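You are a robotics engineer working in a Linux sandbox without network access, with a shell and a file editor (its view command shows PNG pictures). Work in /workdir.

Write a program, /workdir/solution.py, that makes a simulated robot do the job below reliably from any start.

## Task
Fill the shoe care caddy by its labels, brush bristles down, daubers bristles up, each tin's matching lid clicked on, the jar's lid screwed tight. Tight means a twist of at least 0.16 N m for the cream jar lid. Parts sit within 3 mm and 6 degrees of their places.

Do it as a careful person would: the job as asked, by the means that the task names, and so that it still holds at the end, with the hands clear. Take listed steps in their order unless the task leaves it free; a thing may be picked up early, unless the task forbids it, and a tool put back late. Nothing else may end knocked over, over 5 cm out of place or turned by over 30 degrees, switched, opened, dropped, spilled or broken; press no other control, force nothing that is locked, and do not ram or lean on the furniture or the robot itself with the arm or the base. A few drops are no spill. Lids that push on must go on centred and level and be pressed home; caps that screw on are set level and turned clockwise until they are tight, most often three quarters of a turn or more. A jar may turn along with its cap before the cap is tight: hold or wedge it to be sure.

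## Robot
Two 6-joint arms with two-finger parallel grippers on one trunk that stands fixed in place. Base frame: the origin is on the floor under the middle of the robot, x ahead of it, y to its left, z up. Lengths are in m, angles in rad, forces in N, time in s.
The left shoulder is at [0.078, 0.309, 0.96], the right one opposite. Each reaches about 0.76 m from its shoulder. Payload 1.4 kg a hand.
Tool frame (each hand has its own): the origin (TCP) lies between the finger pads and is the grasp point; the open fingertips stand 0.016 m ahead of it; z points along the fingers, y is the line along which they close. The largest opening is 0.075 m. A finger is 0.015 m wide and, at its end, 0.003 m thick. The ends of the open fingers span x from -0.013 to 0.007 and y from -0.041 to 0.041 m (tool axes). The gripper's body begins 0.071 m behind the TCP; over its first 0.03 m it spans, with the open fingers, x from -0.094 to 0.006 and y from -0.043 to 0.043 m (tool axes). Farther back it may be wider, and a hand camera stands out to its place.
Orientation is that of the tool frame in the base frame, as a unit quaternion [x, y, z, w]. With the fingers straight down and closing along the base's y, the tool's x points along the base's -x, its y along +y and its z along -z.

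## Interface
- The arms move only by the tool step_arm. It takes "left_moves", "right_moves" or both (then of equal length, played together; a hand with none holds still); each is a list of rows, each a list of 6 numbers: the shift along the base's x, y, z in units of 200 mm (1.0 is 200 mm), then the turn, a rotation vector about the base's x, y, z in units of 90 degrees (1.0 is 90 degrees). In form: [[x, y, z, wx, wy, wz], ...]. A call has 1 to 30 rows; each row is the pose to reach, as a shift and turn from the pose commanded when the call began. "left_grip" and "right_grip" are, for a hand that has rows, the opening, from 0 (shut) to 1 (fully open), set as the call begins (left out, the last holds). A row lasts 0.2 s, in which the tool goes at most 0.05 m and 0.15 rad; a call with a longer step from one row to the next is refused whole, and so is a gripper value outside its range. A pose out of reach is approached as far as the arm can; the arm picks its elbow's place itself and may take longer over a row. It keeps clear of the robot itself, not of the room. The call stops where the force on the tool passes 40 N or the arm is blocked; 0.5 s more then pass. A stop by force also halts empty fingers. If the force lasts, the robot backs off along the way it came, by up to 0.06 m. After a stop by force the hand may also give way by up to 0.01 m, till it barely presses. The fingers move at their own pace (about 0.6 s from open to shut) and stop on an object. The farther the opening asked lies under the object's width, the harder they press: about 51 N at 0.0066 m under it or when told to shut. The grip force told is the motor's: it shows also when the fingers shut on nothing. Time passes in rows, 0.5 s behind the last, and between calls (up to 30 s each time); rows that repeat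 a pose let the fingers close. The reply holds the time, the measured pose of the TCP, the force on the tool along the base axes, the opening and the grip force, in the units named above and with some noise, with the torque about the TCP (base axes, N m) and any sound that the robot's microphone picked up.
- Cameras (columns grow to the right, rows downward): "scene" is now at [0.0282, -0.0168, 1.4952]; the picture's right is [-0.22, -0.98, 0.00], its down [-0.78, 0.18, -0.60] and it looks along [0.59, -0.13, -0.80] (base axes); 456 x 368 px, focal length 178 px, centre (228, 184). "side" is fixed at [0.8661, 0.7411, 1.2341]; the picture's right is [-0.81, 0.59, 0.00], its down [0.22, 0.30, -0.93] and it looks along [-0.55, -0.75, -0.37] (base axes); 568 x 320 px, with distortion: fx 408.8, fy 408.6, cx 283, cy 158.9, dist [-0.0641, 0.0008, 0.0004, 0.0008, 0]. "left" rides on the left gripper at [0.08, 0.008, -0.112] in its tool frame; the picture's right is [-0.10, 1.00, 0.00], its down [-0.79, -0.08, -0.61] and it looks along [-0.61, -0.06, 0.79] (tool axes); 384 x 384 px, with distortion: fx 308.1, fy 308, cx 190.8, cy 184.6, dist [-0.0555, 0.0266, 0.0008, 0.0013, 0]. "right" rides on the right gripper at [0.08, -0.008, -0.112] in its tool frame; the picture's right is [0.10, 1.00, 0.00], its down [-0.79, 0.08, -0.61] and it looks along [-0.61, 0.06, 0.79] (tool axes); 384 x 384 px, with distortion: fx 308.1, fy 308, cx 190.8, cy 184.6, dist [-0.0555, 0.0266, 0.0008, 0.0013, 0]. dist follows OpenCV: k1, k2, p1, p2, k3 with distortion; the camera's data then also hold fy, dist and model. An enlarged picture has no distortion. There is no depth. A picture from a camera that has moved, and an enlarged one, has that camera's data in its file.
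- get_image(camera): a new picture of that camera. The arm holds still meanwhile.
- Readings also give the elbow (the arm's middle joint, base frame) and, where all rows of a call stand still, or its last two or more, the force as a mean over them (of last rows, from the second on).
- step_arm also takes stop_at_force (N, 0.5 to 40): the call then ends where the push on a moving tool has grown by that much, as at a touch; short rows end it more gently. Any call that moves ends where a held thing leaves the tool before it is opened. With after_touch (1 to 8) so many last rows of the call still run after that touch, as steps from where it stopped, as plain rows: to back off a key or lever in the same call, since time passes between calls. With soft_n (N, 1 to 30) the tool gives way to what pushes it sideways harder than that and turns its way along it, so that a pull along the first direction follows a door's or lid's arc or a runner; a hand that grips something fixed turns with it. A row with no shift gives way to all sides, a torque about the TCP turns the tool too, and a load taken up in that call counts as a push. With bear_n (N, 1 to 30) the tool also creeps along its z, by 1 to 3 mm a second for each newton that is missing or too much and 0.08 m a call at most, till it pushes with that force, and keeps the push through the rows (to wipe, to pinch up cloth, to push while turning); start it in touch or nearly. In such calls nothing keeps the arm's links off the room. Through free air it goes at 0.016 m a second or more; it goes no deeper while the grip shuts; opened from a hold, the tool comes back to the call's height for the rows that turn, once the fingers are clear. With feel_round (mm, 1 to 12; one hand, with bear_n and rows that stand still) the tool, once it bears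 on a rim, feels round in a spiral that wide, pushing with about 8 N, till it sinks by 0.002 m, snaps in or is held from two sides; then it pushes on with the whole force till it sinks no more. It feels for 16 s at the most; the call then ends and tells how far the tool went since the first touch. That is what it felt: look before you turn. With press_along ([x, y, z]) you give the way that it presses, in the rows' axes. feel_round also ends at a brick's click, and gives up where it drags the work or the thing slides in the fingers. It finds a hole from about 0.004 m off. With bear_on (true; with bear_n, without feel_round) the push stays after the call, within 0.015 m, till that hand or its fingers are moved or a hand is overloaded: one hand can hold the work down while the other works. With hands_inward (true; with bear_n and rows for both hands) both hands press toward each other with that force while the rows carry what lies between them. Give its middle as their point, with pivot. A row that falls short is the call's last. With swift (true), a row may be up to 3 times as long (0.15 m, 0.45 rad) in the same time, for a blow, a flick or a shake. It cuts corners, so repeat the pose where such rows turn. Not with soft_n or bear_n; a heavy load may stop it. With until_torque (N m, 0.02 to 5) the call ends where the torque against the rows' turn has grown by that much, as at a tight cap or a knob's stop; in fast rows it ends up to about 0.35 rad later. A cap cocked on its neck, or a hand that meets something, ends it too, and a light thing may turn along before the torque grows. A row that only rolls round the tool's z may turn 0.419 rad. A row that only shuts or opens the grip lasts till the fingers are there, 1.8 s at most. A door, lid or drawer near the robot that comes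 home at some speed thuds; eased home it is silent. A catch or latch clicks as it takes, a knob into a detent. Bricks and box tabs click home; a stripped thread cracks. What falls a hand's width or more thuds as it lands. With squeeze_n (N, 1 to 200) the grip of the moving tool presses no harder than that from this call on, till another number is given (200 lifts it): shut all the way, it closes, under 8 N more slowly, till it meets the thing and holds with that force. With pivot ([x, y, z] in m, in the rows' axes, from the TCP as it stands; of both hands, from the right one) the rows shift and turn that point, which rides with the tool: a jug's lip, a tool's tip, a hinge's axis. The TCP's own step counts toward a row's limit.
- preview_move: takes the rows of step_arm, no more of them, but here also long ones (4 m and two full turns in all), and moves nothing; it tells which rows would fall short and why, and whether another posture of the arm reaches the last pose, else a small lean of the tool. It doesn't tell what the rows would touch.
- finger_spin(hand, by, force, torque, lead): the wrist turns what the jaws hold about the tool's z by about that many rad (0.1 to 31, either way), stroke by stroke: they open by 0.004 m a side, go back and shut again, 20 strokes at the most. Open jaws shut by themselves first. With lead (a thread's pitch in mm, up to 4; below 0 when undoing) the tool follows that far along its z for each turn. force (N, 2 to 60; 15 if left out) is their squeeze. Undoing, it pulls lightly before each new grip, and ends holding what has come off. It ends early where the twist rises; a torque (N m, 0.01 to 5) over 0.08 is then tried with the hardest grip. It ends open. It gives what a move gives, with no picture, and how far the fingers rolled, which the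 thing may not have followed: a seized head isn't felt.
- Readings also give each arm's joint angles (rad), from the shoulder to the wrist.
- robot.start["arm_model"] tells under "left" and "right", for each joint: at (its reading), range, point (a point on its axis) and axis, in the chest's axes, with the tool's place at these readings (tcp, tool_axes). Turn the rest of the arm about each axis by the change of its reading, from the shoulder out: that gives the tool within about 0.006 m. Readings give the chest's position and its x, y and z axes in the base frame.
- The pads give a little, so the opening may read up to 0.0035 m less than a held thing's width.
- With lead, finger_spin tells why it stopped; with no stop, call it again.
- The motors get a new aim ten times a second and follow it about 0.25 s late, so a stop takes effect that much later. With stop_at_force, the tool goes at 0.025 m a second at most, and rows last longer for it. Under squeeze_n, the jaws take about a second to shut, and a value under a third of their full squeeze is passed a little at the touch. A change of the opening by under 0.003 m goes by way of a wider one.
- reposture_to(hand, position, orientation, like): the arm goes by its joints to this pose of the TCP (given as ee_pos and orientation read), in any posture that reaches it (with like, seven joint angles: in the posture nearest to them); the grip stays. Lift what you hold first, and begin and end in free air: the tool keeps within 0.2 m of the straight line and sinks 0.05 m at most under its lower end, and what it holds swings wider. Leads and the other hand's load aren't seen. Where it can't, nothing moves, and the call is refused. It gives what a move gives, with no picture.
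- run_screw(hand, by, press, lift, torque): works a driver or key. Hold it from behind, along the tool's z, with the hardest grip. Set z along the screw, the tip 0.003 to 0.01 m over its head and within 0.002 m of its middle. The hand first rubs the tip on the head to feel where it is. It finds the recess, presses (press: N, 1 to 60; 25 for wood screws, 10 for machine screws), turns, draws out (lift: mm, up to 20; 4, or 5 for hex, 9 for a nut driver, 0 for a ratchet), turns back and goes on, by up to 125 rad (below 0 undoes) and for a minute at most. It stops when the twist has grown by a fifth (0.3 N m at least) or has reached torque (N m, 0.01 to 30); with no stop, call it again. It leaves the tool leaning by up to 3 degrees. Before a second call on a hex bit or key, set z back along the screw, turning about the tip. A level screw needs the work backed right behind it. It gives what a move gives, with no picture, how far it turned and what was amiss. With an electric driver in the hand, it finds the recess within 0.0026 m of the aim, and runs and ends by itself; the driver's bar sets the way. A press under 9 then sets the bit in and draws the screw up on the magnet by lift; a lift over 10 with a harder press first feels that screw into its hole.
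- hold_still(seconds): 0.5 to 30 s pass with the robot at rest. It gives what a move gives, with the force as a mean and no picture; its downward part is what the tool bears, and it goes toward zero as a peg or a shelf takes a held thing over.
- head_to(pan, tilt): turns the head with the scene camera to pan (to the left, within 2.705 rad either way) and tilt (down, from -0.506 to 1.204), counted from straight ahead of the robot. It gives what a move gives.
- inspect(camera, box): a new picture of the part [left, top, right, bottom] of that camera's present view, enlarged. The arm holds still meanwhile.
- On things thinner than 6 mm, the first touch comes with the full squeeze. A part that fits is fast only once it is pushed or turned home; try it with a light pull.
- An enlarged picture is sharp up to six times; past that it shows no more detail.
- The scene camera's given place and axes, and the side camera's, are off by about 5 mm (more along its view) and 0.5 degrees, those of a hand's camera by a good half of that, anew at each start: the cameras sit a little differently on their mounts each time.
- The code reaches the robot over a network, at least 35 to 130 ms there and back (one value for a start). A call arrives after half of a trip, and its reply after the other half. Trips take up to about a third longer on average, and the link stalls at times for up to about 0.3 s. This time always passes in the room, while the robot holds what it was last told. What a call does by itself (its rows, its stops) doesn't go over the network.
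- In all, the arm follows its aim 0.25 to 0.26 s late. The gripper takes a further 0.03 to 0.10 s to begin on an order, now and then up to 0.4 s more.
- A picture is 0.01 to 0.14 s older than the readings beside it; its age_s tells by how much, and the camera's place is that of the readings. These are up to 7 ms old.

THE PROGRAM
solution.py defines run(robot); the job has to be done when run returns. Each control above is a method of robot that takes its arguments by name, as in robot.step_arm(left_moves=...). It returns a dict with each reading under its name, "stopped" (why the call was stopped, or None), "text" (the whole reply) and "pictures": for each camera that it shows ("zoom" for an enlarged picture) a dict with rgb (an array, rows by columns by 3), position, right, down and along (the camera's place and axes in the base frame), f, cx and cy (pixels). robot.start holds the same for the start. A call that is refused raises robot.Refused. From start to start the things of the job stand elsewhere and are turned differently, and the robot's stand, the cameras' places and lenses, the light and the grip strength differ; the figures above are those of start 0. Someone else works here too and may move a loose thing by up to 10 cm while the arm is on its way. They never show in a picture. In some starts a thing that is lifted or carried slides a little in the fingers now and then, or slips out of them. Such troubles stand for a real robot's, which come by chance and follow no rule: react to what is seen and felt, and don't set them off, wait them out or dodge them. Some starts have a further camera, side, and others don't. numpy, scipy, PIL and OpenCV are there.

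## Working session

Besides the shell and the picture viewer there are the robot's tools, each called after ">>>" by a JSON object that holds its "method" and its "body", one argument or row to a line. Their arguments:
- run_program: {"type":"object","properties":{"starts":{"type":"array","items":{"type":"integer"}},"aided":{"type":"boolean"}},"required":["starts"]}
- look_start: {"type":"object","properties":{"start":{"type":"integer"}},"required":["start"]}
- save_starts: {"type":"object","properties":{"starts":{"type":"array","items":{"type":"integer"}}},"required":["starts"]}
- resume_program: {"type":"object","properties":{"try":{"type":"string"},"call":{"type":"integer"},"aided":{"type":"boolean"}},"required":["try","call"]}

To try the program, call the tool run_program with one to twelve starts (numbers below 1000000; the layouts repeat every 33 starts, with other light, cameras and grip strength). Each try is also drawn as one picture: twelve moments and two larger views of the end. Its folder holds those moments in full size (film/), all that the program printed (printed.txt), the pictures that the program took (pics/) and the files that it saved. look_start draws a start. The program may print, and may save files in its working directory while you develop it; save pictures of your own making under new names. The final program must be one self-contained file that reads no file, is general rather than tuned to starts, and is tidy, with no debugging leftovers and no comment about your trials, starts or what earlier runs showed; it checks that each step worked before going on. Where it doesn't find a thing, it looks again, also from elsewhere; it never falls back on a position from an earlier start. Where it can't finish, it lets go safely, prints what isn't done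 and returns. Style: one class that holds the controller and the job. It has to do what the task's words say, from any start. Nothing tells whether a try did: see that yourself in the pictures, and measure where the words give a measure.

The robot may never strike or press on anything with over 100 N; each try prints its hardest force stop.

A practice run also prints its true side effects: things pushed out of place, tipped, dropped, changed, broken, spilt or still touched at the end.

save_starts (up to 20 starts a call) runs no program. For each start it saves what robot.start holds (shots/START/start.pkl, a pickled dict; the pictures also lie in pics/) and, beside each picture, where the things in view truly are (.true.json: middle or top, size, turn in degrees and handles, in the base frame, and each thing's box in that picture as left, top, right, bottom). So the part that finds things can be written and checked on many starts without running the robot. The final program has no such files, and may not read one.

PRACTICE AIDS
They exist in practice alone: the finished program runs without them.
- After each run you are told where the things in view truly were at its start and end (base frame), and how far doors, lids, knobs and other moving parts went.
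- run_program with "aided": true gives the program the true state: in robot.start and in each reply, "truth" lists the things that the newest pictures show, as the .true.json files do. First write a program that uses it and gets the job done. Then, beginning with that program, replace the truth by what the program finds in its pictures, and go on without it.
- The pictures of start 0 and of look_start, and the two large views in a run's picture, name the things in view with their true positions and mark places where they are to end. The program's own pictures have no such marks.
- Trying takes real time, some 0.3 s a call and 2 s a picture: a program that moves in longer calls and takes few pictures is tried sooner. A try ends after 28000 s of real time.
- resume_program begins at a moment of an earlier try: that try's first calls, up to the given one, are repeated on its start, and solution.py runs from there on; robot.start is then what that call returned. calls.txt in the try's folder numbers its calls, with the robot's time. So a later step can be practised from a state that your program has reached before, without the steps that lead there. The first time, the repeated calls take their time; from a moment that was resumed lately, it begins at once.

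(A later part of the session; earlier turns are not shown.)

```bash
cd /workdir && cat src/e_arm.py
```

```text
    # ------------------------------------------------------------ the arms

    def new_arm(self, name, side):
        start = self.robot.start
        stand = pose((0.06, 0.3 * side, 0.96))
        lens = start['pictures'][name]
        right, along = np.array([-0.0975 * side, 0.9952, 0]), np.array([-0.609, -0.0597 * side, 0.791])
        q = np.delete(start[f'{name}_joint angles'], 2)
        return Record(name=name, side=side, stand=stand, q=q, aim=stand @ links(side, q)[-1],
                      lead=np.tile(FRICTION_LEAD, (2, 1)), kick=np.tile(KICK_THRESHOLD, (2, 1)), sag=SAG.copy(),
                      slack=np.zeros(6),
                      error=ERROR_MEAN.copy(), covariance=np.diag(ERROR_SPREAD ** 2), seen_at=q,
                      lens=lens, mount=frame((0.08, 0.0078 * side, -0.1116), right, np.cross(along, right), along),
                      gain=np.ones(3), opening=start[f'{name}_grip_width'], force=np.zeros(3), moment=np.zeros(3),
                      held=None, hold=None, taken=None, drag=np.inf)

    def call(self, control, **arguments):
        """Uses one of the robot's controls and takes in the readings that come back."""
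        self.reply = reply = getattr(self.robot, control)(**arguments)
        self.sounds += str(reply.get('heard') or '')
        for arm in self.arms:
            if f'{arm.name}_ee_pos' in reply:
                q = self.read_motors(arm, reply)
                arm.slack = self.slack_at(arm, q)
                arm.q, arm.opening = q, reply[f'{arm.name}_grip_width']
                arm.force, arm.moment = (np.array(reply[f'{arm.name}_{key}']) for key in ('wrist_force', 'moment'))
        return reply

    @staticmethod
    def read_motors(arm, reply):
        """Motor angles, refined beyond their rounding by the finer reading of the tool's pose."""
        q = np.delete(reply[f'{arm.name}_joint angles'], 2)
        read = pose(reply[f'{arm.name}_ee_pos'], Rotation.from_quat(reply[f'{arm.name}_orientation']).as_rotvec())
        rounding = np.repeat([0.1 * MM, 0.11 * DEG], 3)
        miss = gap(arm.stand @ links(arm.side, q)[-1], read) / rounding
        J = jacobian(arm.side, q, np.eye(4)).T / rounding
        return q + np.linalg.solve(J @ J.T + np.eye(6) / (0.1 * DEG) ** 2, J @ miss)

    @staticmethod
    def slack_at(arm, q):
        """On which side of its play each gear will lie once the motor has gone to q."""
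        return np.clip(arm.slack - (q - arm.q) / PLAY, -1, 1)

    def links_at(self, arm, q, error=None):
        """Where the arm's links truly are at motor angles q."""
        e = arm.error if error is None else error
        angles = q + e[..., :6] + e[..., 6:12] * (q - JOINT_MIDDLE) + e[..., 12:18] * self.slack_at(arm, q)
        stand = self.base @ arm.stand @ pose(e[..., 18:21], e[..., 21:24])
        chain = [stand @ link for link in links(arm.side, angles)]
        chain[-1] = moved(chain[-1], e[..., 24:] * self.nearness(arm, q)[..., None])
        return chain

    @staticmethod
    def nearness(arm, q):
        return np.exp(-norm(q - arm.seen_at) / 0.4)

    def tool_at(self, arm, q=None):
        return self.links_at(arm, arm.q if q is None else q)[-1]

    def motors_for(self, arm, tool):
        """Motor angles that truly bring the tool to these poses; NaN where out of reach."""
        e = arm.error
        stand = inv(self.base @ arm.stand @ pose(e[18:21], e[21:24]))
        rest = np.zeros(6)
        for _ in range(2):
            angles = joints(arm.side, stand @ moved(tool, -rest))
            q = (angles - e[:6] + e[6:12] * JOINT_MIDDLE) / (1 + e[6:12])
            way = q - (arm.q + e[12:18] * arm.slack)
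            q = np.where(abs(way) < 0.02 * DEG, arm.q, q + e[12:18] * np.sign(way))
            rest = e[24:] * np.nan_to_num(self.nearness(arm, q))[..., None]
        return q

    def reaches(self, arm, tool):
        return joint_room(self.motors_for(arm, tool)) > -0.03

    def run_rows(self, arm, aims, **options):
        """Leads the motors through a list of aims, in rows that the robot accepts; tells whether all were run."""
        aims = np.array(aims)
        if not np.isfinite(aims).all():
            return False
        aims = np.clip(aims - arm.sag, JOINT_LOW - 0.035, JOINT_HIGH + 0.035)
        poses = np.array([arm.aim, *arm.stand @ links(arm.side, aims)[-1]])
        steps = gap(poses[:-1], poses[1:])
        cuts = np.maximum(norm(steps[:, :3]) / 0.046, norm(steps[:, 3:]) / 0.14).astype(int) + 1
        poses = np.array([moved(poses[k], steps[k] * (i + 1) / n) for k, n in enumerate(cuts) for i in range(n)])
        for first in range(0, len(poses), 30):
            chunk = poses[first:first + 30]
            rows = gap(arm.aim, chunk) / np.repeat([0.2, np.pi / 2], 3)
            arm.aim = chunk[-1]
            if not self.step(arm, rows.tolist(), **options):
                return False
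        return True

    def step(self, arm, rows, **options):
        """Plays rows on one arm; tells whether they ran to their end."""
        reply = self.call('step_arm', **{f'{arm.name}_moves': rows}, **options)
        if reply['stopped'] or any('out of reach' in key for key in reply):
            self.reset_aim(arm)
            return False
        return True

    def reset_aim(self, arm):
        """Commands the pose at which the arm stands, after a call that has left its aim elsewhere."""
        for away in (0.0, 0.005, 0.015, 0.03):
            arm.aim = pose((away, 0, away)) @ arm.stand @ links(arm.side, arm.q)[-1]
            try:
                self.call('reposture_to', hand=arm.name, position=arm.aim[:3, 3].tolist(),
                          orientation=Rotation.from_matrix(arm.aim[:3, :3]).as_quat().tolist(),
                          like=np.insert(arm.q, 2, 0).tolist())
                return
            except self.robot.Refused:
                arm.aim = arm.stand @ links(arm.side, arm.q)[-1]

    def glide(self, arm, path, rest=2, free=True, **options):
        """Follows a path of motor angles, each aim ahead by the joint's friction; learns that in free moves."""
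        path, start = np.array(path), arm.q
        steps = np.diff(np.vstack([start, path]), axis=0)
        heading = np.sign(steps) * (abs(steps).sum(0) > 0.03 * DEG)
        aims = path + heading * np.where(heading > 0, arm.lead[1], arm.lead[0]) * burden(path)
        done = self.run_rows(arm, [*aims, *[aims[-1]] * rest, path[-1]], **options)
        if done and free and rest:
            for j in np.nonzero(abs(steps[-3:].sum(0)) > 0.4 * DEG)[0]:
                way = int(heading[-1, j] > 0)
                short = heading[-1, j] * (path[-1, j] - arm.q[j]) / burden(arm.q)[j]
                arm.lead[way, j] = np.clip(arm.lead[way, j] + 0.3 * short, 0.3 * FRICTION_LEAD[j], 2 * FRICTION_LEAD[j])
        return done

    def kick(self, arm, step):
        """Moves the motors by small steps, with a kick too brief for them to stick and slip."""
        start, way, each = arm.q, (step > 0).astype(int), np.arange(6)
        size = arm.kick[way, each] * burden(start) + abs(step) / KICK_SHARE / (1 + abs(step) / (3 * DEG))
        if not self.run_rows(arm, [start + np.sign(step) * size, start + step]):
            return False
        gone = arm.q - start
        short = np.clip((abs(step) - np.sign(step) * gone) / KICK_SHARE, -0.7 * DEG, 0.7 * DEG)
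        short += 0.1 * DEG * (abs(gone) < 0.04 * DEG) * (step != 0)
        arm.kick[way, each] = np.clip(arm.kick[way, each] + 0.3 * short / burden(start), 0.5 * KICK_THRESHOLD,
                                      1.6 * KICK_THRESHOLD)
        slipped = gone * (step == 0) * (abs(gone) > 0.12 * DEG)
        arm.sag = np.clip(arm.sag + 0.8 * slipped - 0.12 * np.sign(step) * short, -FRICTION_LEAD, 1.5 * FRICTION_LEAD)
        return True

    def straight(self, arm, goal, pace=0.012):
        """Motor angles along a straight line to the tool pose, as far as the arm can follow it."""
        start = self.tool_at(arm)
        step = gap(start, goal)
        count = int(max(norm(step[:3]) / pace, norm(step[3:]) / (5 * pace))) + 1
        path = self.motors_for(arm, moved(start, step * np.arange(1, count + 1)[:, None] / count))
        reached = joint_room(path) > -0.03
        path, reached = path[reached.argmax():], reached[reached.argmax():]
        return path[np.logical_and.accumulate(reached)] if reached[0] else arm.q[None]

    def settle(self, arm, goal, tolerance, hold=pose(NIP), along=Z, tries=10):
        """Brings a frame on the tool to a nearby pose in free air; tells the miss in units of the tolerance.

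        The tolerance (mm, degrees) is sideways of the direction along, in height, in tilt and in yaw.
        """
        side, height, tilt, yaw = tolerance
        weights = np.eye(6)
        weights[:2, 2] = -along[:2] / along[2]
        weights /= np.array([side * MM, side * MM, height * MM, tilt * DEG, tilt * DEG, yaw * DEG])[:, None]
        axes = np.kron(np.eye(2), self.base[:3, :3])
        free, learnt, misses = True, (arm.kick.copy(), arm.sag.copy()), []
        if not self.reaches(arm, goal @ inv(hold)):
            tries = min(tries, 2)
        for attempt in range(tries + 1):
            miss = weights @ gap(self.tool_at(arm) @ hold, goal)
            worst = max(norm(miss[:2]), abs(miss[2]), norm(miss[3:5]) / 1.3, abs(miss[5]))
            misses.append(worst)
            if worst < 1 or attempt == tries or not free or attempt > 2 and min(misses[-3:]) > max(4, 0.8 * misses[-4]):
                if worst > 2:
                    arm.kick, arm.sag = learnt
                return worst
            J = weights @ axes @ jacobian(arm.side, arm.q, hold)
            levers, chosen = norm(J.T), J * JOINT_CHOICES[:, None]
            steps = np.linalg.solve(chosen.swapaxes(1, 2) @ chosen + np.diag((0.1 * levers) ** 2 + 1e-3),
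                                    (miss @ chosen)[..., None])[..., 0]
            scatter = (KICK_SCATTER * JOINT_CHOICES + 0.1 * abs(steps)) * levers
            step = steps[np.argmin(norm(miss - steps @ J.T) ** 2 + (0.3 + 0.1 * attempt) * norm(scatter) ** 2)]
            if max(norm(miss[3:5]) / 1.3, abs(miss[5])) > 1:
                step = np.linalg.lstsq(J, miss, rcond=1e-3)[0]
            if abs(step).max() > 1.3 * DEG:
                free = self.glide(arm, self.straight(arm, goal @ inv(hold)))
            else:
                free = self.kick(arm, step + (step != 0) * arm.error[12:18] * (np.sign(step) + arm.slack))

    def bear(self, arm, poses, force):
        """Leads the held part through poses at which it is in touch, while it presses down with a force."""
        path = self.motors_for(arm, poses @ inv(arm.hold))
        push = np.array([-force * jacobian(arm.side, q, arm.hold)[2] for q in path]) / STIFFNESS
        heading = np.sign(np.diff(np.vstack([arm.q, path]), axis=0)) * (abs(path[-1] - arm.q) > 0.3 * DEG)
        aims = path + push + heading * arm.lead.mean(0) * burden(path)
        return self.run_rows(arm, [*aims, aims[-1], aims[-1]])

    def grip(self, arm, opening, rows=3):
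        self.step(arm, [[0] * 6] * rows, **{f'{arm.name}_grip': float(np.clip(opening / FULL_OPENING, 0, 1))})

    def parked(self, arm):
        """Motor angles with the hand beside the robot, out of the head camera's view of the table."""
        return joints(arm.side, pose((0.11, 0.23 * arm.side, 0.04), 1.1 * arm.side * Z) @ FINGERS_DOWN)

    # ------------------------------------------------------------ the hand cameras

    def gripper_mask(self, arm, view):
        """Marks the pixels that the fingers (1) and the gripper's body (2) cover."""
        seen_from_tool = Record(**{**vars(view), 'camera': arm.mount})
        finger = np.array(FINGER_OUTLINE + [(-66, 0, -70), (7, 0, -70), (7, 25, -70)]) * MM + arm.opening / 2 * Y
        body = np.array([(8, y, z) for y in (-80, 80) for z in (-54, -100)]) * MM
        mask = np.zeros(view.image.shape[:2], np.uint8)
        for value, corners in ((1, finger), (1, finger * (1, -1, 1)), (2, body)):
            pixels = np.clip(self.project(seen_from_tool, corners), -4000, 4000).round().astype(np.int32)
            cv2.fillConvexPoly(mask, cv2.convexHull(pixels), value)
        return cv2.dilate(mask, np.ones((5, 5))).astype(np.float32)

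    def hand_view(self, arm, around=None):
        """A picture through the hand camera, whole or enlarged round some points."""
        plain = self.view_of(arm.lens, self.tool_at(arm) @ arm.mount)
        pixels = np.array([(0, 0), plain.image.shape[1::-1]]) if around is None else self.project(plain, around)
        picture = self.zoom(arm.name, arm.lens, pixels, most=3.0)
        view = self.view_of(picture, self.tool_at(arm) @ arm.mount)
        view.hand = Record(mask=self.gripper_mask(arm, view), tool=self.tool_at(arm), opening=arm.opening)
        self.balance(view, arm.gain)
        arm.gain = view.gain
        return view

    def fit_mount(self, arm, views):
        """Finds the hand camera's true place on the gripper from the outlines of the fingers."""
        sides = []
        for side in (-1, 1):
            corners = (np.array(FINGER_OUTLINE) + arm.opening / MM / 2 * Y) * (1, side, 1)
            sides += [contour(corners[:3], ('black', 'any'), False, 2.5, side * X),
                      contour(corners[2:], ('black', 'any'), False, 2.5, -Y)]
            sides[-1].outward = np.cross(sides[-1].tangents, Y)
            sides[-2].outward = np.tile(side * Y, (len(sides[-2].points), 1))
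        edges = joined(sides)
        views = [Record(**{**vars(view), 'camera': arm.mount}) for view in views]
        fit = self.align(views, lambda _, motion: carried(motion, edges), arm.mount,
                         np.diag([2 * MM, 2 * MM, 4 * MM] + [0.3 * DEG] * 3))
        if fit.support > 0.2:
            arm.mount = inv(fit.motion) @ arm.mount
        return fit

    def calibrate(self, arm, view):
        """Learns the arm's errors from where its camera sees the caddy and the board."""
        fade = np.r_[np.ones(24), [self.nearness(arm, arm.q)] * 6]
        arm.error, arm.seen_at = arm.error * fade, arm.q
        arm.covariance = arm.covariance * np.outer(fade, fade) + np.diag((1 - fade ** 2) * ERROR_SPREAD ** 2)

        def linearised(error):
            tools = self.links_at(arm, arm.q, error + np.vstack([np.zeros(30), 1e-5 * np.eye(30)]))[-1]
            J = gap(tools[0], tools[1:]).T / 1e-5
            noise = np.diag(np.repeat([0.15 * MM, 0.05 * DEG], 3) ** 2)
            return tools[0], J, J @ arm.covariance @ J.T + noise

        tool, J, covariance = linearised(arm.error)
        view.camera, view.hand.tool = tool @ arm.mount, tool
        axes, spread = pose(tool[:3, 3]), np.linalg.cholesky(covariance)
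        if np.trace(covariance[:3, :3]) < (7 * MM) ** 2 or self.visible(view, LABELS.points).sum() < 70:
            fit = self.fit_landmarks(view, axes, spread)
        else:
            tries = axes @ pose(*np.split(self.random.normal(size=(30000, 6)) @ spread.T, 2, 1)) @ inv(axes)
            near = np.diag([3 * MM, 3 * MM, 8 * MM] + [1.5 * DEG] * 3)
            fit = max((self.fit_landmarks(view, axes, near, guess)
                       for guess in tries[np.argsort(-self.label_contrast(view, tries))[:6]]),
                      key=lambda fit: fit.support * fit.count)
        if fit.support < 0.4 or fit.count < 12:
            return fit
        seen, error = inv(fit.motion) @ tool, arm.error
        for _ in range(3):
            tool, J, covariance = linearised(error)
            gain = arm.covariance @ J.T @ np.linalg.inv(covariance)
            error = arm.error + gain @ (gap(tool, seen) + J @ (error - arm.error))
        arm.error = error
        arm.covariance = arm.covariance - gain @ (covariance - fit.covariance) @ gain.T
        view.camera, view.hand.tool = seen @ arm.mount, seen
        return fit
```

```bash
cd /workdir && cat src/f_plan.py
```

```text
    # ------------------------------------------------------------ planning

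    def clearance(self, arm, q, opening, without=(), load=None):
        """The least room round the arm at each row of motor angles; load is (shape, pose in the tool)."""
        opening = np.broadcast_to(opening, len(q))
        if len(q) > 2000:
            return np.concatenate([self.clearance(arm, q[k:k + 2000], opening[k:k + 2000], without, load)
                                   for k in range(0, len(q), 2000)])
        _, elbow, wrist, _, tool = self.links_at(arm, q)
        spread = opening[:, None, None] / 2 * Y
        fingers = FINGER_BALLS[:, :3] + spread
        groups = [(tool, fingers, FINGER_BALLS), (tool, fingers * (1, -1, 1), FINGER_BALLS),
                  (tool, BODY_BALLS[:, :3], BODY_BALLS), (wrist, WRIST_BALLS[:, :3], WRIST_BALLS),
                  (elbow, FOREARM_BALLS[:, :3], FOREARM_BALLS)]
        if load:
            skin = apply(load[1], load[0].hull[::len(load[0].hull) // 60 + 1])
            groups.append((tool, skin, np.zeros((len(skin), 4))))
        centres = np.concatenate([apply(T, points) for T, points, _ in groups], 1)
        radii = np.concatenate([balls[:, 3] for _, _, balls in groups])
        low, high = (centres - radii[:, None]).min(1) - 0.02, (centres + radii[:, None]).max(1) + 0.02
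        room = np.minimum((box_distance(apply(inv(self.base), centres), TRUNK) - radii).min(1), 0.02)
        for box in np.vstack([GROUND, KEEP_OUT]):
            near = (room > -GRAZE) & (low < box[1::2]).all(1) & (high > box[::2]).all(1)
            room[near] = np.minimum(room[near], (box_distance(centres[near], [box]) - radii).min(1))
        for shape, T in self.solids(*without):
            hull = apply(T, shape.hull)
            near = (room > -GRAZE) & (low < hull.max(0)).all(1) & (high > hull.min(0)).all(1)
            margin = radii + 0.005 * (middle(shape, T)[2] - hull[:, 2].min() > 3 * shape.half.min())
            room[near] = np.minimum(room[near], (shape_distance(shape, T, centres[near]) - margin).min(1))
        return room

    @staticmethod
    def backed(tool, shape, T):
        """Tool poses drawn back from a grasp, within the fingers' plane, till the tips clear the solid."""
        closing = tool[..., :3, 1]
        way = unit(Z - closing[..., 2:] * closing - tool[..., :3, 2])
        top = (apply(T, shape.hull[::3]) * way[..., None, :]).sum(-1).max(-1)
        nip = (apply(tool, NIP[None])[..., 0, :] * way).sum(-1)
        return pose(way * np.clip(top - nip + 0.016, 0.035, 0.06)[..., None]) @ tool

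    def grasp_costs(self, arm, part, grasps, poses, gape, lift, wanted=True):
        """What each grasp costs at each of the part's poses; infinite where it collides or is out of reach."""
        tools = poses[..., None, :, :] @ grasps.tools
        index = np.nonzero((tools[..., 2, 2] < 0.1) & (abs(tools[..., 2, 1]) < 0.45) & wanted)
        tool = tools[index]
        opening = np.minimum(grasps.widths[index[-1]] + np.broadcast_to(gape, len(poses))[index[0]], FULL_OPENING)
        q = self.motors_for(arm, tool)
        room, spare = np.full(len(q), 0.02), joint_room(q)
        shut = grasps.widths[index[-1]] - 0.005
        for stage, width in ((tool, opening), (tool, shut), (raised(tool, lift), opening),
                             (self.backed(tool, part.shape, poses[index[:-1]]), opening)):
            alive = np.nonzero((room > -GRAZE) & (spare > -0.015))[0]
            there = q[alive] if stage is tool else self.motors_for(arm, stage[alive])
            spare[alive] = np.minimum(spare[alive], joint_room(there))
            there, alive = there[spare[alive] > -0.015], alive[spare[alive] > -0.015]
            room[alive] = np.minimum(room[alive], self.clearance(arm, there, width[alive], (part, part.on)))
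        cost = (0.5 * (1 + tool[:, 2, 2]) + 3 * abs(tool[:, 2, 1]) + 0.04 * q[:, 5] ** 2
                + 0.3 * (q[:, 4] - np.pi / 2) ** 2 + 6 * np.maximum(q[:, 0] - 0.9, 0)
                + 0.8 * np.exp(-np.maximum(room, -GRAZE) / 0.0015) + 0.8 * np.exp(-np.maximum(spare, 0) / 0.07)
                + 200 * np.maximum(-spare, 0) + 0.8 * np.exp((np.cos(q[:, 2] - 0.24) - 0.976) / 0.08))
        costs = np.full(tools.shape[:-2], np.inf)
        costs[index] = np.where((room > -GRAZE) & (spare > -0.015), cost, np.inf)
        return costs

    def home_costs(self, arm, part, grasps):
        """Grasp costs at the part's seats; a cap's hold for a whole stroke, with the wrist over the fingertips."""
        lever = abs(grasps.tools[:, 2, 0] + 0.24) * (part.kind == 'cap')
        costs = self.grasp_costs(arm, part, grasps, self.seats(part), 0.006, part.depth + 0.016, lever < 0.5)
        if part.kind == 'cap':
            costs = np.max([np.roll(costs, k, 0) for k in range(round(STROKE / (15 * DEG)) + 1)], 0)
        return costs + 12 * lever ** 2

    @staticmethod
    def seat_of(part):
        """Where the part belongs: in its slot, or on the part that it closes."""
        return part.seat if part.on is None else part.on.seat @ pose((part.on.shape.height - part.depth) * Z)

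    def seats(self, part):
        """The poses in which the part may go to its place; the brush may lean, which lengthens the arm's reach."""
        leans, _ = leanings((4, 7, 10) if part.kind == 'brush' else (), X, 5 * MM)
        return (self.seat_of(part) @ symmetries(part.shape)[:, None] @ leans).reshape(-1, 4, 4)

    def seated(self, part, leeway=1.0):
        """Whether the part lies at its place."""
        if part.pose is None:
            return False
        miss = gap(self.seat_of(part) @ symmetries(part.shape), part.pose)
        yaw = 0 if part.shape.round else abs(miss[:, 5]).min()
        worst = max(norm(miss[0, :2]) / 0.0025, abs(miss[0, 2]) / 0.0028, max(slope(part.pose), yaw) / (5 * DEG))
        return bool(worst < leeway)

    def rest_stations(self, part, lying=False):
        """Free places where the part can be put down for a new grasp: upright, and if asked on its side too."""
        shape, stations = part.shape, self.berths(part)[:2 * (part.kind == 'dauber')]
        upright, on_side, _ = (turns[::2] for turns in resting_turns(shape))
        for spots, turns in ((REST_SPOTS, upright[:len(upright) * (not stations)]), (REST_SPOTS[:6], on_side[:99 * lying])):
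            poses = (pose(spots)[:, None] @ turns).reshape(-1, 4, 4)
            hull = apply(poses, shape.hull)
            poses = raised(poses, -hull[..., 2].min(1, initial=1.0))
            stations += list(poses[box_distance(apply(poses, shape.hull), FIXTURES).min(1) > 3 * MM])
        return np.array([T for T in stations if all(shape_distance(other, place, apply(T, shape.hull)).min() > 0.012
                                                    for other, place in self.solids(part))]).reshape(-1, 4, 4)

    @staticmethod
    def drops(part, stations, level=False):
        """Poses in which the part may be let go at each station, level or a little tipped; and their costs."""
        tips, angles = leanings(() if level or part.kind == 'dauber' else (10, 18) if part.on else (12,), Y, 0)
        poses = np.concatenate([stations @ tip for tip in tips], 1)
        return raised(poses, -apply(poses, part.shape.hull)[..., 2].min(-1)), np.repeat(3 * angles, stations.shape[1])

    def plan(self, part):
        """The first move of the cheapest way to bring the part home, directly or by putting it down on the way."""
        same, seats, grasps = symmetries(part.shape), self.seats(part), part.grasps
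        homes = np.array([self.home_costs(arm, part, grasps) for arm in self.arms])
        home = homes.min(1) + part.penalty
        if part.on is not None and self.seated(part, 2) and (part.kind == 'cap' or part.failures % 2):
            a, g = np.unravel_index(np.argmin(home + grasps.costs), home.shape)
            seat = seats[homes[a, :, g].argmin()]
            return self.move(part, home[a, g], a, g, seat, np.eye(4), 0.012, seat, True)

        axis, height = X, 0.7 * part.shape.height
        if part.kind == 'block':
            axis, height = np.eye(3)[abs(part.pose[2, :3]).argmax()], part.shape.height / 2
        leans, angles = leanings(ASKEW.get(part.kind, ()), axis, height)
        starts, angles = (part.pose @ same[:, None] @ leans).reshape(-1, 4, 4), np.tile(angles, len(same))
        gapes = 0.016 + 0.025 * angles
        takes = np.array([self.grasp_costs(arm, part, grasps, starts, gapes, part.lift) for arm in self.arms])
        takes += 4 * angles[:, None]
        take = takes.min(1) + grasps.costs + part.penalty

        def first_move(onward, goal, is_home):
            a, s, g = np.unravel_index(np.argmin(take[:, None] + onward), onward.shape)
            k = takes[a, :, g].argmin()
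            return self.move(part, take[a, g] + onward[a, s, g], a, g, part.pose @ same[k // len(leans)],
                             leans[k % len(leans)], gapes[k], goal(a, s, g), is_home)

        best = first_move(homes, lambda a, s, g: seats[s], True)
        if best and best.cost < 2.2 or not (np.isfinite(take).any() and np.isfinite(home).any()):
            return best
        for lying, relays in ((False, 1), (True, 1), (True, 3)):
            stations = self.rest_stations(part, lying)[:, None] @ same[::1 + 2 * lying * part.shape.round]
            if not len(stations):
                continue
            drops, tipping = self.drops(part, stations, lying)
            spare = (np.arange(len(grasps.costs)) % 2 == 0) & (grasps.costs < 0.25) & (relays > 1)
            drop, again = (np.array([self.grasp_costs(arm, part, grasps, poses, 0.014, part.lift, np.isfinite(c) | spare)
                                     for arm, c in zip(self.arms, costs)])
                           for poses, costs in ((drops, take), (stations, home)))
            drop += tipping[:, None]
            onward = home
            for _ in range(relays + 1):
                via = drop.min(2) + (again.min(2) + grasps.costs + onward[:, None]).min((0, 2))[:, None] + 1.0
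                onward = np.minimum(home, via.min(1))
            relay = first_move(via, lambda a, s, g: drops[s, drop[a, s, :, g].argmin()], False)
            if best or relay:
                return min(filter(None, (best, relay)), key=lambda move: move.cost)

    def move(self, part, cost, a, g, start, lean, gape, goal, home):
        """One carrying of a part: by which arm and grasp, from where and how far askew, to where."""
        if np.isfinite(cost):
            width = part.grasps.widths[g]
            return Record(part=part, cost=cost, arm=self.arms[a], index=a, grasp=part.grasps.tools[g], width=width,
                          opening=min(width + gape, FULL_OPENING), start=start, lean=lean, goal=goal, home=home)

    def lifted(self, arm, q, height):
        """Motor angles with the tool at least this high, drawn in or out as far as the arm's reach asks."""
        tool = self.tool_at(arm, q)
        rise = height - tool[2, 3]
        if rise < 0.004:
            return q
        outward = unit((tool[:3, 3] - (self.base @ arm.stand)[:3, 3]) * (1, 1, 0))
        shifts = rise * (Z + np.array([0, -0.25, 0.25, -0.5, 0.5, -1, 1])[:, None] * outward)
        options = self.motors_for(arm, pose(shifts) @ tool)
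        options = options[joint_room(options) > 0]
        return options[0] if len(options) else np.clip(q - [0, rise / 0.4, 0, 0, 0, 0], JOINT_LOW, JOINT_HIGH)

    def route(self, arm, goal, opening, without=()):
        """A clear path of motor angles to the goal, as low as may be; None if there is none."""
        load = (arm.held.shape, arm.hold) if arm.held else None
        without = (*without, arm.held)
        ways = [[arm.q, goal]]
        for height in (0.06, 0.085, 0.11, 0.14, 0.17, 0.21):
            ways.append([arm.q, self.lifted(arm, arm.q, height), self.lifted(arm, goal, height), goal])
        for way in ways[3:]:
            ways += [[*way[:2], np.r_[turned[0], tucked[1:]], *way[2:]] for tucked, turned in (way[1:3], way[2:0:-1])]
        for way in ways[3:7] * 10:
            via = np.clip((way[1] + way[2]) / 2 + self.random.normal(size=6) * 0.25, JOINT_LOW, JOINT_HIGH)
            ways.append([*way[:2], via, *way[2:]])
        best = (-0.003, None)
        for way in ways:
            legs = [np.linspace(a, b, int(max(abs(b - a) / [0.05, 0.05, 0.06, 0.08, 0.08, 0.11])) + 2)[1:]
                    for a, b in zip(way, way[1:]) if a is not b]
            path = np.vstack([arm.q, *legs])
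            fine = np.insert(path, np.arange(1, len(path)), (path[1:] + path[:-1]) / 2, axis=0)
            room = self.clearance(arm, fine, opening, without, load)
            gone = np.r_[0, np.cumsum(norm(np.diff(self.tool_at(arm, fine)[:, :3, 3], axis=0)))]
            needed = np.minimum(0.014, np.minimum(room[0] + 0.2 * gone, room[-1] + 0.2 * (gone[-1] - gone)) - MM)
            spare = (room - needed).min()
            if spare > best[0]:
                best = (spare, legs)
            if spare >= 0:
                break
        return best[1]

    def travel(self, arm, goal, opening=None, without=()):
        """Moves the arm to motor angles by a clear route, after parking the other one."""
        for other in self.arms:
            if other is not arm and norm(other.q - self.parked(other)) > 0.15:
                self.follow(other, self.parked(other))
        return self.follow(arm, goal, opening, without)

    def follow(self, arm, goal, opening=None, without=()):
        if goal is arm.q or not joint_room(goal) > -0.03:
            return goal is arm.q
        legs = self.route(arm, goal, max(opening or 0, arm.opening), without)
        if legs is None:
            return False
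        options = {} if opening is None else {f'{arm.name}_grip': min(opening / FULL_OPENING, 1.0)}
        if len(legs) > 1 and not self.glide(arm, np.vstack([[*leg, leg[-1]] for leg in legs[:-1]]), rest=0, **options):
            return False
        return self.glide(arm, np.linspace(arm.q, goal, len(legs[-1]) + 1)[1:], rest=2, **options)
```

```bash
cd /workdir && cat src/g_job.py
```

```text
    # ------------------------------------------------------------ handling

    def face(self, arm, spot, height, pitch=0, roll=0):
        """Brings the hand to some height, with its camera on the spot or as near to that as the arm reaches."""
        stand = (self.base @ arm.stand)[:3, 3]
        heading = np.arctan2(spot[1] - stand[1], spot[0] - stand[0])
        turn = spin(Z, heading + roll * DEG) @ spin(Y, pitch * DEG) @ FINGERS_DOWN
        sight = turn[:3, :3] @ (Z - 0.4 * X)
        aims = np.linspace(spot, stand * (1, 1, 0), 30)
        options = self.motors_for(arm, pose(aims + sight * height / sight[2]) @ turn)
        options = options[joint_room(options) > 0.1]
        options = options[self.clearance(arm, options, FULL_OPENING) > 0.018]
        return len(options) > 0 and self.travel(arm, options[0], FULL_OPENING)

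    def calibrate_arm(self, arm):
        """Shows the caddy and the board to the hand camera, to learn the arm's errors and the camera's mount."""
        mounted = False
        for x, y, height, pitch, roll in ((-30, 50, 170, 0, 0), (-30, 50, 130, -10, 45), (-30, 50, 130, 10, -45),
                                          (-30, 50, 100, -25, 0), (-60, 200, 170, -10, 0), (70, 380, 130, -10, 0),
                                          (-110, 380, 130, 0, 0), (-110, 380, 110, 20, -50)):
            if self.face(arm, np.array([x, y * arm.side, 0]) * MM, height * MM, pitch, roll):
                view = self.hand_view(arm)
                mounted = mounted or self.fit_mount(arm, [view]).support > 0.2
                self.calibrate(arm, view)

    def look(self, arm):
        """A picture through the hand camera that also refines the arm's calibration."""
        if arm.held:
            arm.held.pose = self.tool_at(arm) @ arm.hold
        view = self.hand_view(arm)
        self.calibrate(arm, view)
        return view

    def withdraw(self, arm, part):
        self.glide(arm, self.straight(arm, self.backed(self.tool_at(arm), part.shape, part.pose), 0.008))

    def found_as_planned(self, move):
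        """Looks at the part from close by; tells whether it lies as the move expects."""
        part = move.part
        view, others = self.look(move.arm), self.solids(part)
        fit = self.located(view, part, move.start, 4, others)
        unmoved = self.judged(view, part, move.start, (2, 2, 1.5, 1, 1, 1.5), others)
        if not alike(fit.pose, move.start, 0.012, 12 * DEG) and unmoved.merit > fit.merit - 0.25:
            fit = unmoved
        confirmed = fit.support > 0.5 and alike(fit.pose, move.start, 0.006, 8 * DEG)
        if fit.merit < 1.0 - 0.2 * part.doubts and not confirmed:
            part.pose = None
            part.doubts += 1
            return False
        part.pose = fit.pose
        return alike(fit.pose, move.start, 0.015, 14 * DEG)

    def pick(self, move):
        """Grasps the part from just above it; tells whether the hand holds it."""
        arm, part = move.arm, move.part
        nip = part.pose @ move.lean @ move.grasp @ pose(NIP)
        to_plan = gap(part.pose, move.start) * (0, 0, 0, 1, 1, 1)
        tools = moved(nip, np.linspace(0, 1, 4)[:, None] * to_plan * min(1, 5 * DEG / (norm(to_plan) + 1e-9))) @ pose(-NIP)
        tool = tools[np.argmax(np.minimum(joint_room(self.motors_for(arm, tools)), 0.05))]
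        if not self.reaches(arm, tool):
            return False
        self.settle(arm, self.backed(tool, part.shape, part.pose) @ pose(NIP), (3, 8, 4, 4))
        self.glide(arm, self.straight(arm, raised(tool, 2 * MM)))
        if self.settle(arm, tool @ pose(NIP), (1.2, 1.2, 1.5, 1.5)) < 3:
            self.grip(arm, 0, rows=6)
            if move.width - 0.013 < arm.opening < move.width + 0.004:
                hold = inv(self.tool_at(arm)) @ part.pose
                across = Y - hold[1, 2] * hold[:3, 2] if part.shape.round else hold[:3, :3] @ move.grasp[:3, 1]
                hold = pose(NIP, np.cross(across, Y)) @ pose(-NIP) @ hold
                arm.held, arm.hold = part, pose(-middle(part.shape, hold)[1] * Y) @ hold
                arm.taken = arm.hold
                return True
            self.grip(arm, move.opening)
        self.withdraw(arm, part)
        return False

    def holding(self, arm):
        """Tells whether the fingers still hold their part, and notes it as lost if they do not."""
        if arm.held:
            self.call('hold_still', seconds=0.6)
            if arm.opening < 2 * arm.held.shape.half.min() - 0.014:
                arm.held.pose, arm.held = None, None
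        return arm.held is not None

    def look_at_hold(self, arm):
        """Measures how the part lies in the fingers: as it was taken, unless the picture shows that it slid."""
        part = arm.held
        view = self.look(arm)
        tool = view.hand.tool
        pitch = 0.25 if part.shape.height < 0.02 else 1.2
        fit, slid = (self.fit_shape([view], part.shape, tool @ arm.taken, sigma, tool @ pose(NIP), self.solids(part))
                     for sigma in ((1.5, 1, 1.5, 0.4, pitch, 1), (6, 1, 6, 0.6, 7, 1.5)))
        if slid.support > fit.support + 0.08:
            fit, arm.taken = slid, inv(tool) @ slid.pose
        arm.hold, part.pose = inv(tool) @ fit.pose, fit.pose
        return fit

    def as_held(self, arm, goal):
        """The goal for the held part, turned about its axis as the part is now."""
        return turned_like(arm.held.shape, goal, self.tool_at(arm) @ arm.hold)

    def height_over(self, arm, goal):
        return (self.tool_at(arm) @ arm.hold)[2, 3] - goal[2, 3]

    def rise(self, arm, height):
        self.glide(arm, self.straight(arm, raised(self.tool_at(arm), height)), rest=1)

    def lower(self, arm, goal):
        """Lowers the held part in steps till it rests on something; tells how far above the goal that is."""
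        height = self.height_over(arm, goal)
        while True:
            aim = height - 9 * MM if height > 12 * MM else -6 * MM
            self.glide(arm, self.straight(arm, raised(self.as_held(arm, goal), aim) @ inv(arm.hold), 0.005), free=False)
            before, height = height, self.height_over(arm, goal)
            if aim < 0 or height > before - 3 * MM:
                return height

    def enter(self, arm, mouth):
        """Lines the held part up by sight over the mouth of a hole and swings it in by the shoulder alone."""
        swing = self.base[:3, :3] @ jacobian(arm.side, arm.q, arm.hold)[:3, 1]
        along = swing / swing[2]
        tolerance = (0.45, 2.8, 1.5, 20 if arm.held.shape.round else 0.025 / arm.held.shape.half[0])
        for _ in range(4):
            hover = pose(4.5 * MM * along) @ self.as_held(arm, mouth)
            self.settle(arm, hover, tolerance, arm.hold, along)
            if not self.holding(arm):
                return False
            self.look_at_hold(arm)
            if self.settle(arm, hover, tolerance, arm.hold, along, tries=0) < 1.6:
                break
        if self.settle(arm, hover, tolerance, arm.hold, along) > 5:
            return False
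        stroke = np.eye(6)[1] * (self.height_over(arm, mouth) + 6 * MM) / -swing[2]
        self.glide(arm, arm.q + np.linspace(0, 1, 4)[1:, None] * stroke, free=False)
        return self.height_over(arm, mouth) < -1.5 * MM

    def put(self, arm, goals, costs, first, depth):
        """Sets the held part down at one of the goals, so deep in a hole; costs(grasps) rates them for a grasp."""
        goal, offsets = first, [0, 1.8, -1.8, 0, 3.4, -3.4]
        for _ in range(6):
            rated = costs(Record(tools=inv(arm.hold)[None], widths=np.array([arm.opening])))[:, 0]
            if not np.isfinite(rated).any():
                break
            if goal is None or rated[goal] > rated.min() + 1.5:
                goal = rated.argmin()
            above = self.motors_for(arm, raised(goals[goal], depth + 0.016) @ inv(arm.hold))
            arrived = self.travel(arm, above)
            if not self.holding(arm):
                break
            before = arm.hold
            self.look_at_hold(arm)
            if not arrived or norm(gap(before, arm.hold) / np.repeat([5 * MM, 5 * DEG], 3)) > 1:
                continue
            if not depth:
                self.settle(arm, raised(goals[goal], 0.006), (2, 3, 1.5, 3), arm.hold)
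            sight = unit((arm.held.pose[:3, 3] - (self.tool_at(arm) @ arm.mount)[:3, 3]) * (1, 1, 0))
            if not depth or self.enter(arm, pose(offsets.pop(0) * MM * sight + depth * Z) @ goals[goal]):
                short = self.lower(arm, goals[goal])
                if self.holding(arm) and (short < max(0.4 * depth, depth - 0.013) or not depth):
                    return goals[goal]
            if 'snap' in self.sounds and self.holding(arm):
                return goals[goal]
            if not self.holding(arm):
                break
            self.rise(arm, depth + 0.012 - self.height_over(arm, goals[goal]))
        return None

    def put_down(self, arm, goals, tipping=0.0):
        """Sets the held part down for a new grasp, at the best of these poses."""
        part = arm.held
        return self.put(arm, goals, lambda grasps: self.grasp_costs(arm, part, grasps, goals, 0.01, part.lift)
                        + np.reshape(tipping, (-1, 1)), None, 0.025 if part.kind == 'dauber' else 0.0)

    def release(self, arm):
        """Takes the load off the arm, opens the fingers as far as there is room and draws them clear of the part."""
        part = arm.held
        self.run_rows(arm, [arm.q] * 2)
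        openings = arm.opening + np.array([0.015, 0.011, 0.007])
        room = self.clearance(arm, np.tile(arm.q, (3, 1)), openings, (part, part.on))
        part.pose, arm.held = self.tool_at(arm) @ arm.hold, None
        self.grip(arm, openings[np.argmax(room > 0)] if room.max() > 0 else openings[-1])
        self.withdraw(arm, part)

    def press(self, arm, seat, force, turns=(0,)):
        """Bears down on the held lid, centred and level, while it turns clockwise through these angles."""
        return self.bear(arm, raised(seat, self.height_over(arm, seat)) @ spin(Z, -np.array(turns)), force)

    def click_on(self, arm, seat):
        """Presses the held lid home; tells whether it has clicked."""
        for force in (10, 16, 22, 28):
            self.press(arm, self.as_held(arm, seat), force)
            if 'snap' in self.sounds and force > 10:
                return True
        return False

    def regrip(self, arm, seat):
        """Lets go of the cap, turns the hand back to where a stroke begins, and grasps the cap again."""
        self.run_rows(arm, [arm.q] * 2)
        width, start = arm.opening, raised(seat, self.height_over(arm, seat))
        self.grip(arm, width + 0.022)
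        self.glide(arm, self.motors_for(arm, start @ spin(Z, np.linspace(-STROKE, 0, 21)[1:]) @ inv(arm.hold)))
        self.settle(arm, start, (0.6, 0.8, 0.8, 4), arm.hold)
        self.grip(arm, 0, rows=6)
        return abs(arm.opening - width) < 0.003

    def screw_on(self, arm, seat):
        """Turns the held cap in strokes, pressing the jar fast in its pocket; tells whether the twist shows it tight."""
        force, most, twists = 8.0, 1.5 * JAR_PRESS, []
        for stroke in range(7):
            if stroke:
                if not self.regrip(arm, seat):
                    return False
                force = min(JAR_PRESS, most)
                self.press(arm, seat, 0.45 * force)
                self.press(arm, seat, 0.8 * force)
            for turns in np.linspace(0, STROKE, 31)[1:].reshape(-1, 3):
                if not self.press(arm, seat, force, turns):
                    most = max(0.9 * force, 0.8 * JAR_PRESS)
                    force = min(force, most)
                    continue
                twists.append(arm.moment[2])
                if stroke and len(twists) > 2 and np.median(twists[-3:]) - arm.drag > TIGHT_TWIST:
                    return True
                if stroke:
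                    force = np.clip(force + 0.6 * (JAR_PRESS - arm.force[2]), 20, most)
            if not stroke and twists:
                arm.drag = min(arm.drag, np.median(twists))
        return False

    # ------------------------------------------------------------ the job

    def park(self):
        """Takes both hands aside; high over the table while it is not known where every part lies."""
        for arm in self.arms:
            if norm(arm.q - self.parked(arm)) > 0.15:
                if any(part.pose is None for part in self.parts):
                    self.follow(arm, self.lifted(arm, arm.q, 0.12))
                self.follow(arm, self.parked(arm))

    def next_move(self):
        """The next move: for the first part that is free to go and easy to move, else for the easiest."""
        moves = []
        for part in sorted(self.parts, key=lambda part: part.failures // 2):
            if part.done or part.pose is None or part.moves >= 10 or not (part.on is None or part.on.done):
                continue
            body = apply(self.seat_of(part), part.shape.skin.points)
            if all(shape_distance(shape, T, body).min() > -2 * MM for shape, T in self.solids(part, part.on)):
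                move = self.plan(part)
                if move and (move.cost < 4 or part.kind == 'block'):
                    return move
                moves += [move] if move else []
        return min(moves, key=lambda move: move.cost, default=None)

    def carry(self, move):
        """Takes the held part to the move's goal, and closes the tin or jar with it; tells whether that worked."""
        arm, part, goal = move.arm, move.part, move.goal
        self.sounds = ''
        if move.start is not goal:
            self.rise(arm, part.lift)
            if not move.home:
                return self.put_down(arm, goal[None]) is not None
            seats = self.seats(part)
            goal = self.put(arm, seats, lambda grasps: self.home_costs(arm, part, grasps),
                            norm(gap(seats, goal)).argmin(), part.depth)
            if goal is None:
                return False
        if part.on is None:
            return True
        closed = (self.click_on if part.kind == 'lid' else self.screw_on)(arm, goal)
        self.release(arm)
        return closed

    def set_aside(self, arm, start):
        """Sets the held part down at a free place, or where it came from, or else right below the hand."""
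        part = arm.held
        goals, tipping = self.drops(part, self.rest_stations(part)[:, None] @ symmetries(part.shape))
        if len(goals) and self.put_down(arm, goals.reshape(-1, 4, 4), np.tile(tipping, len(goals))) is not None:
            return
        if self.holding(arm) and self.put_down(arm, start[None]) is None and self.holding(arm):
            self.lower_here(arm)

    def lower_here(self, arm):
        here = self.tool_at(arm) @ arm.hold
        self.lower(arm, raised(here, TABLE[5] - apply(here, arm.held.shape.hull)[:, 2].min()))

    def perform(self, move):
        """Makes one move, checks by sight where it has left the part, and shuns the grasp if it has failed."""
        arm, part = move.arm, move.part
        part.moves += 1
        self.reset_aim(arm)
        tool = move.start @ move.lean @ move.grasp
        worked = self.travel(arm, self.motors_for(arm, self.backed(tool, part.shape, move.start)), move.opening)
        if worked and not self.found_as_planned(move):
            return
        if worked and self.pick(move):
            start = part.pose
            worked = self.carry(move)
            if not worked and self.holding(arm):
                self.set_aside(arm, start)
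            if self.holding(arm):
                self.release(arm)
            part.placed = worked and move.home
            if part.kind == 'lid' and 'snap' in self.sounds:
                part.placed, part.pose = True, self.seat_of(part)
            elif part.pose is not None:
                fit = self.located(self.look(arm), part, part.pose, 3, self.solids(part))
                part.pose = fit.pose if fit.merit > 0.6 else None
            self.take_stock(part)
            worked = part.done if move.home else worked
        else:
            worked = False
        if not worked:
            part.failures += 1
            part.penalty[move.index] += 0.7 * (norm(gap(part.grasps.tools, move.grasp)[:, 3:]) < 12 * DEG)

    def free_hands(self):
        """Brings the arms to rest after a move has broken off, and sets down what they hold."""
        for arm in self.arms:
            self.reset_aim(arm)
            if self.holding(arm):
                self.lower_here(arm)
                self.release(arm)

    def get_ready(self):
        """Finds the caddy and the parts and calibrates the arms; tells whether the caddy is there."""
        for arm in self.arms:
            self.glide(arm, np.linspace(arm.q, self.parked(arm), 16)[1:])
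        if not self.find_caddy():
            return False
        self.survey()
        for arm in self.arms:
            self.calibrate_arm(arm)
        return True

    def stow_all(self):
        """Makes one move after another, with a survey after each, and searches for parts that are missing."""
        while True:
            move = self.next_move()
            if move:
                self.perform(move)
            elif self.searches < 3 and any(part.pose is None for part in self.parts):
                self.searches += 1
                self.search()
                continue
            else:
                return
            self.survey()

    def work(self):
        """Does the whole job, takes it up anew where a call is refused, and prints what is not done."""
        ready = False
        for attempt in range(5):
            try:
                if attempt:
                    self.free_hands()
                if ready:
                    self.survey()
                ready = ready or self.get_ready()
                if ready:
                    self.stow_all()
                    self.park()
                    break
            except (self.robot.Refused, ValueError, IndexError) as error:
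                print(f'A step broke off: {error}')
        left = [part.name for part in self.parts if not part.done]
        print(f'Not done: {", ".join(left)}.' if left else 'The caddy is filled and all lids are on.')


def run(robot):
    CaddyJob(robot).work()
```

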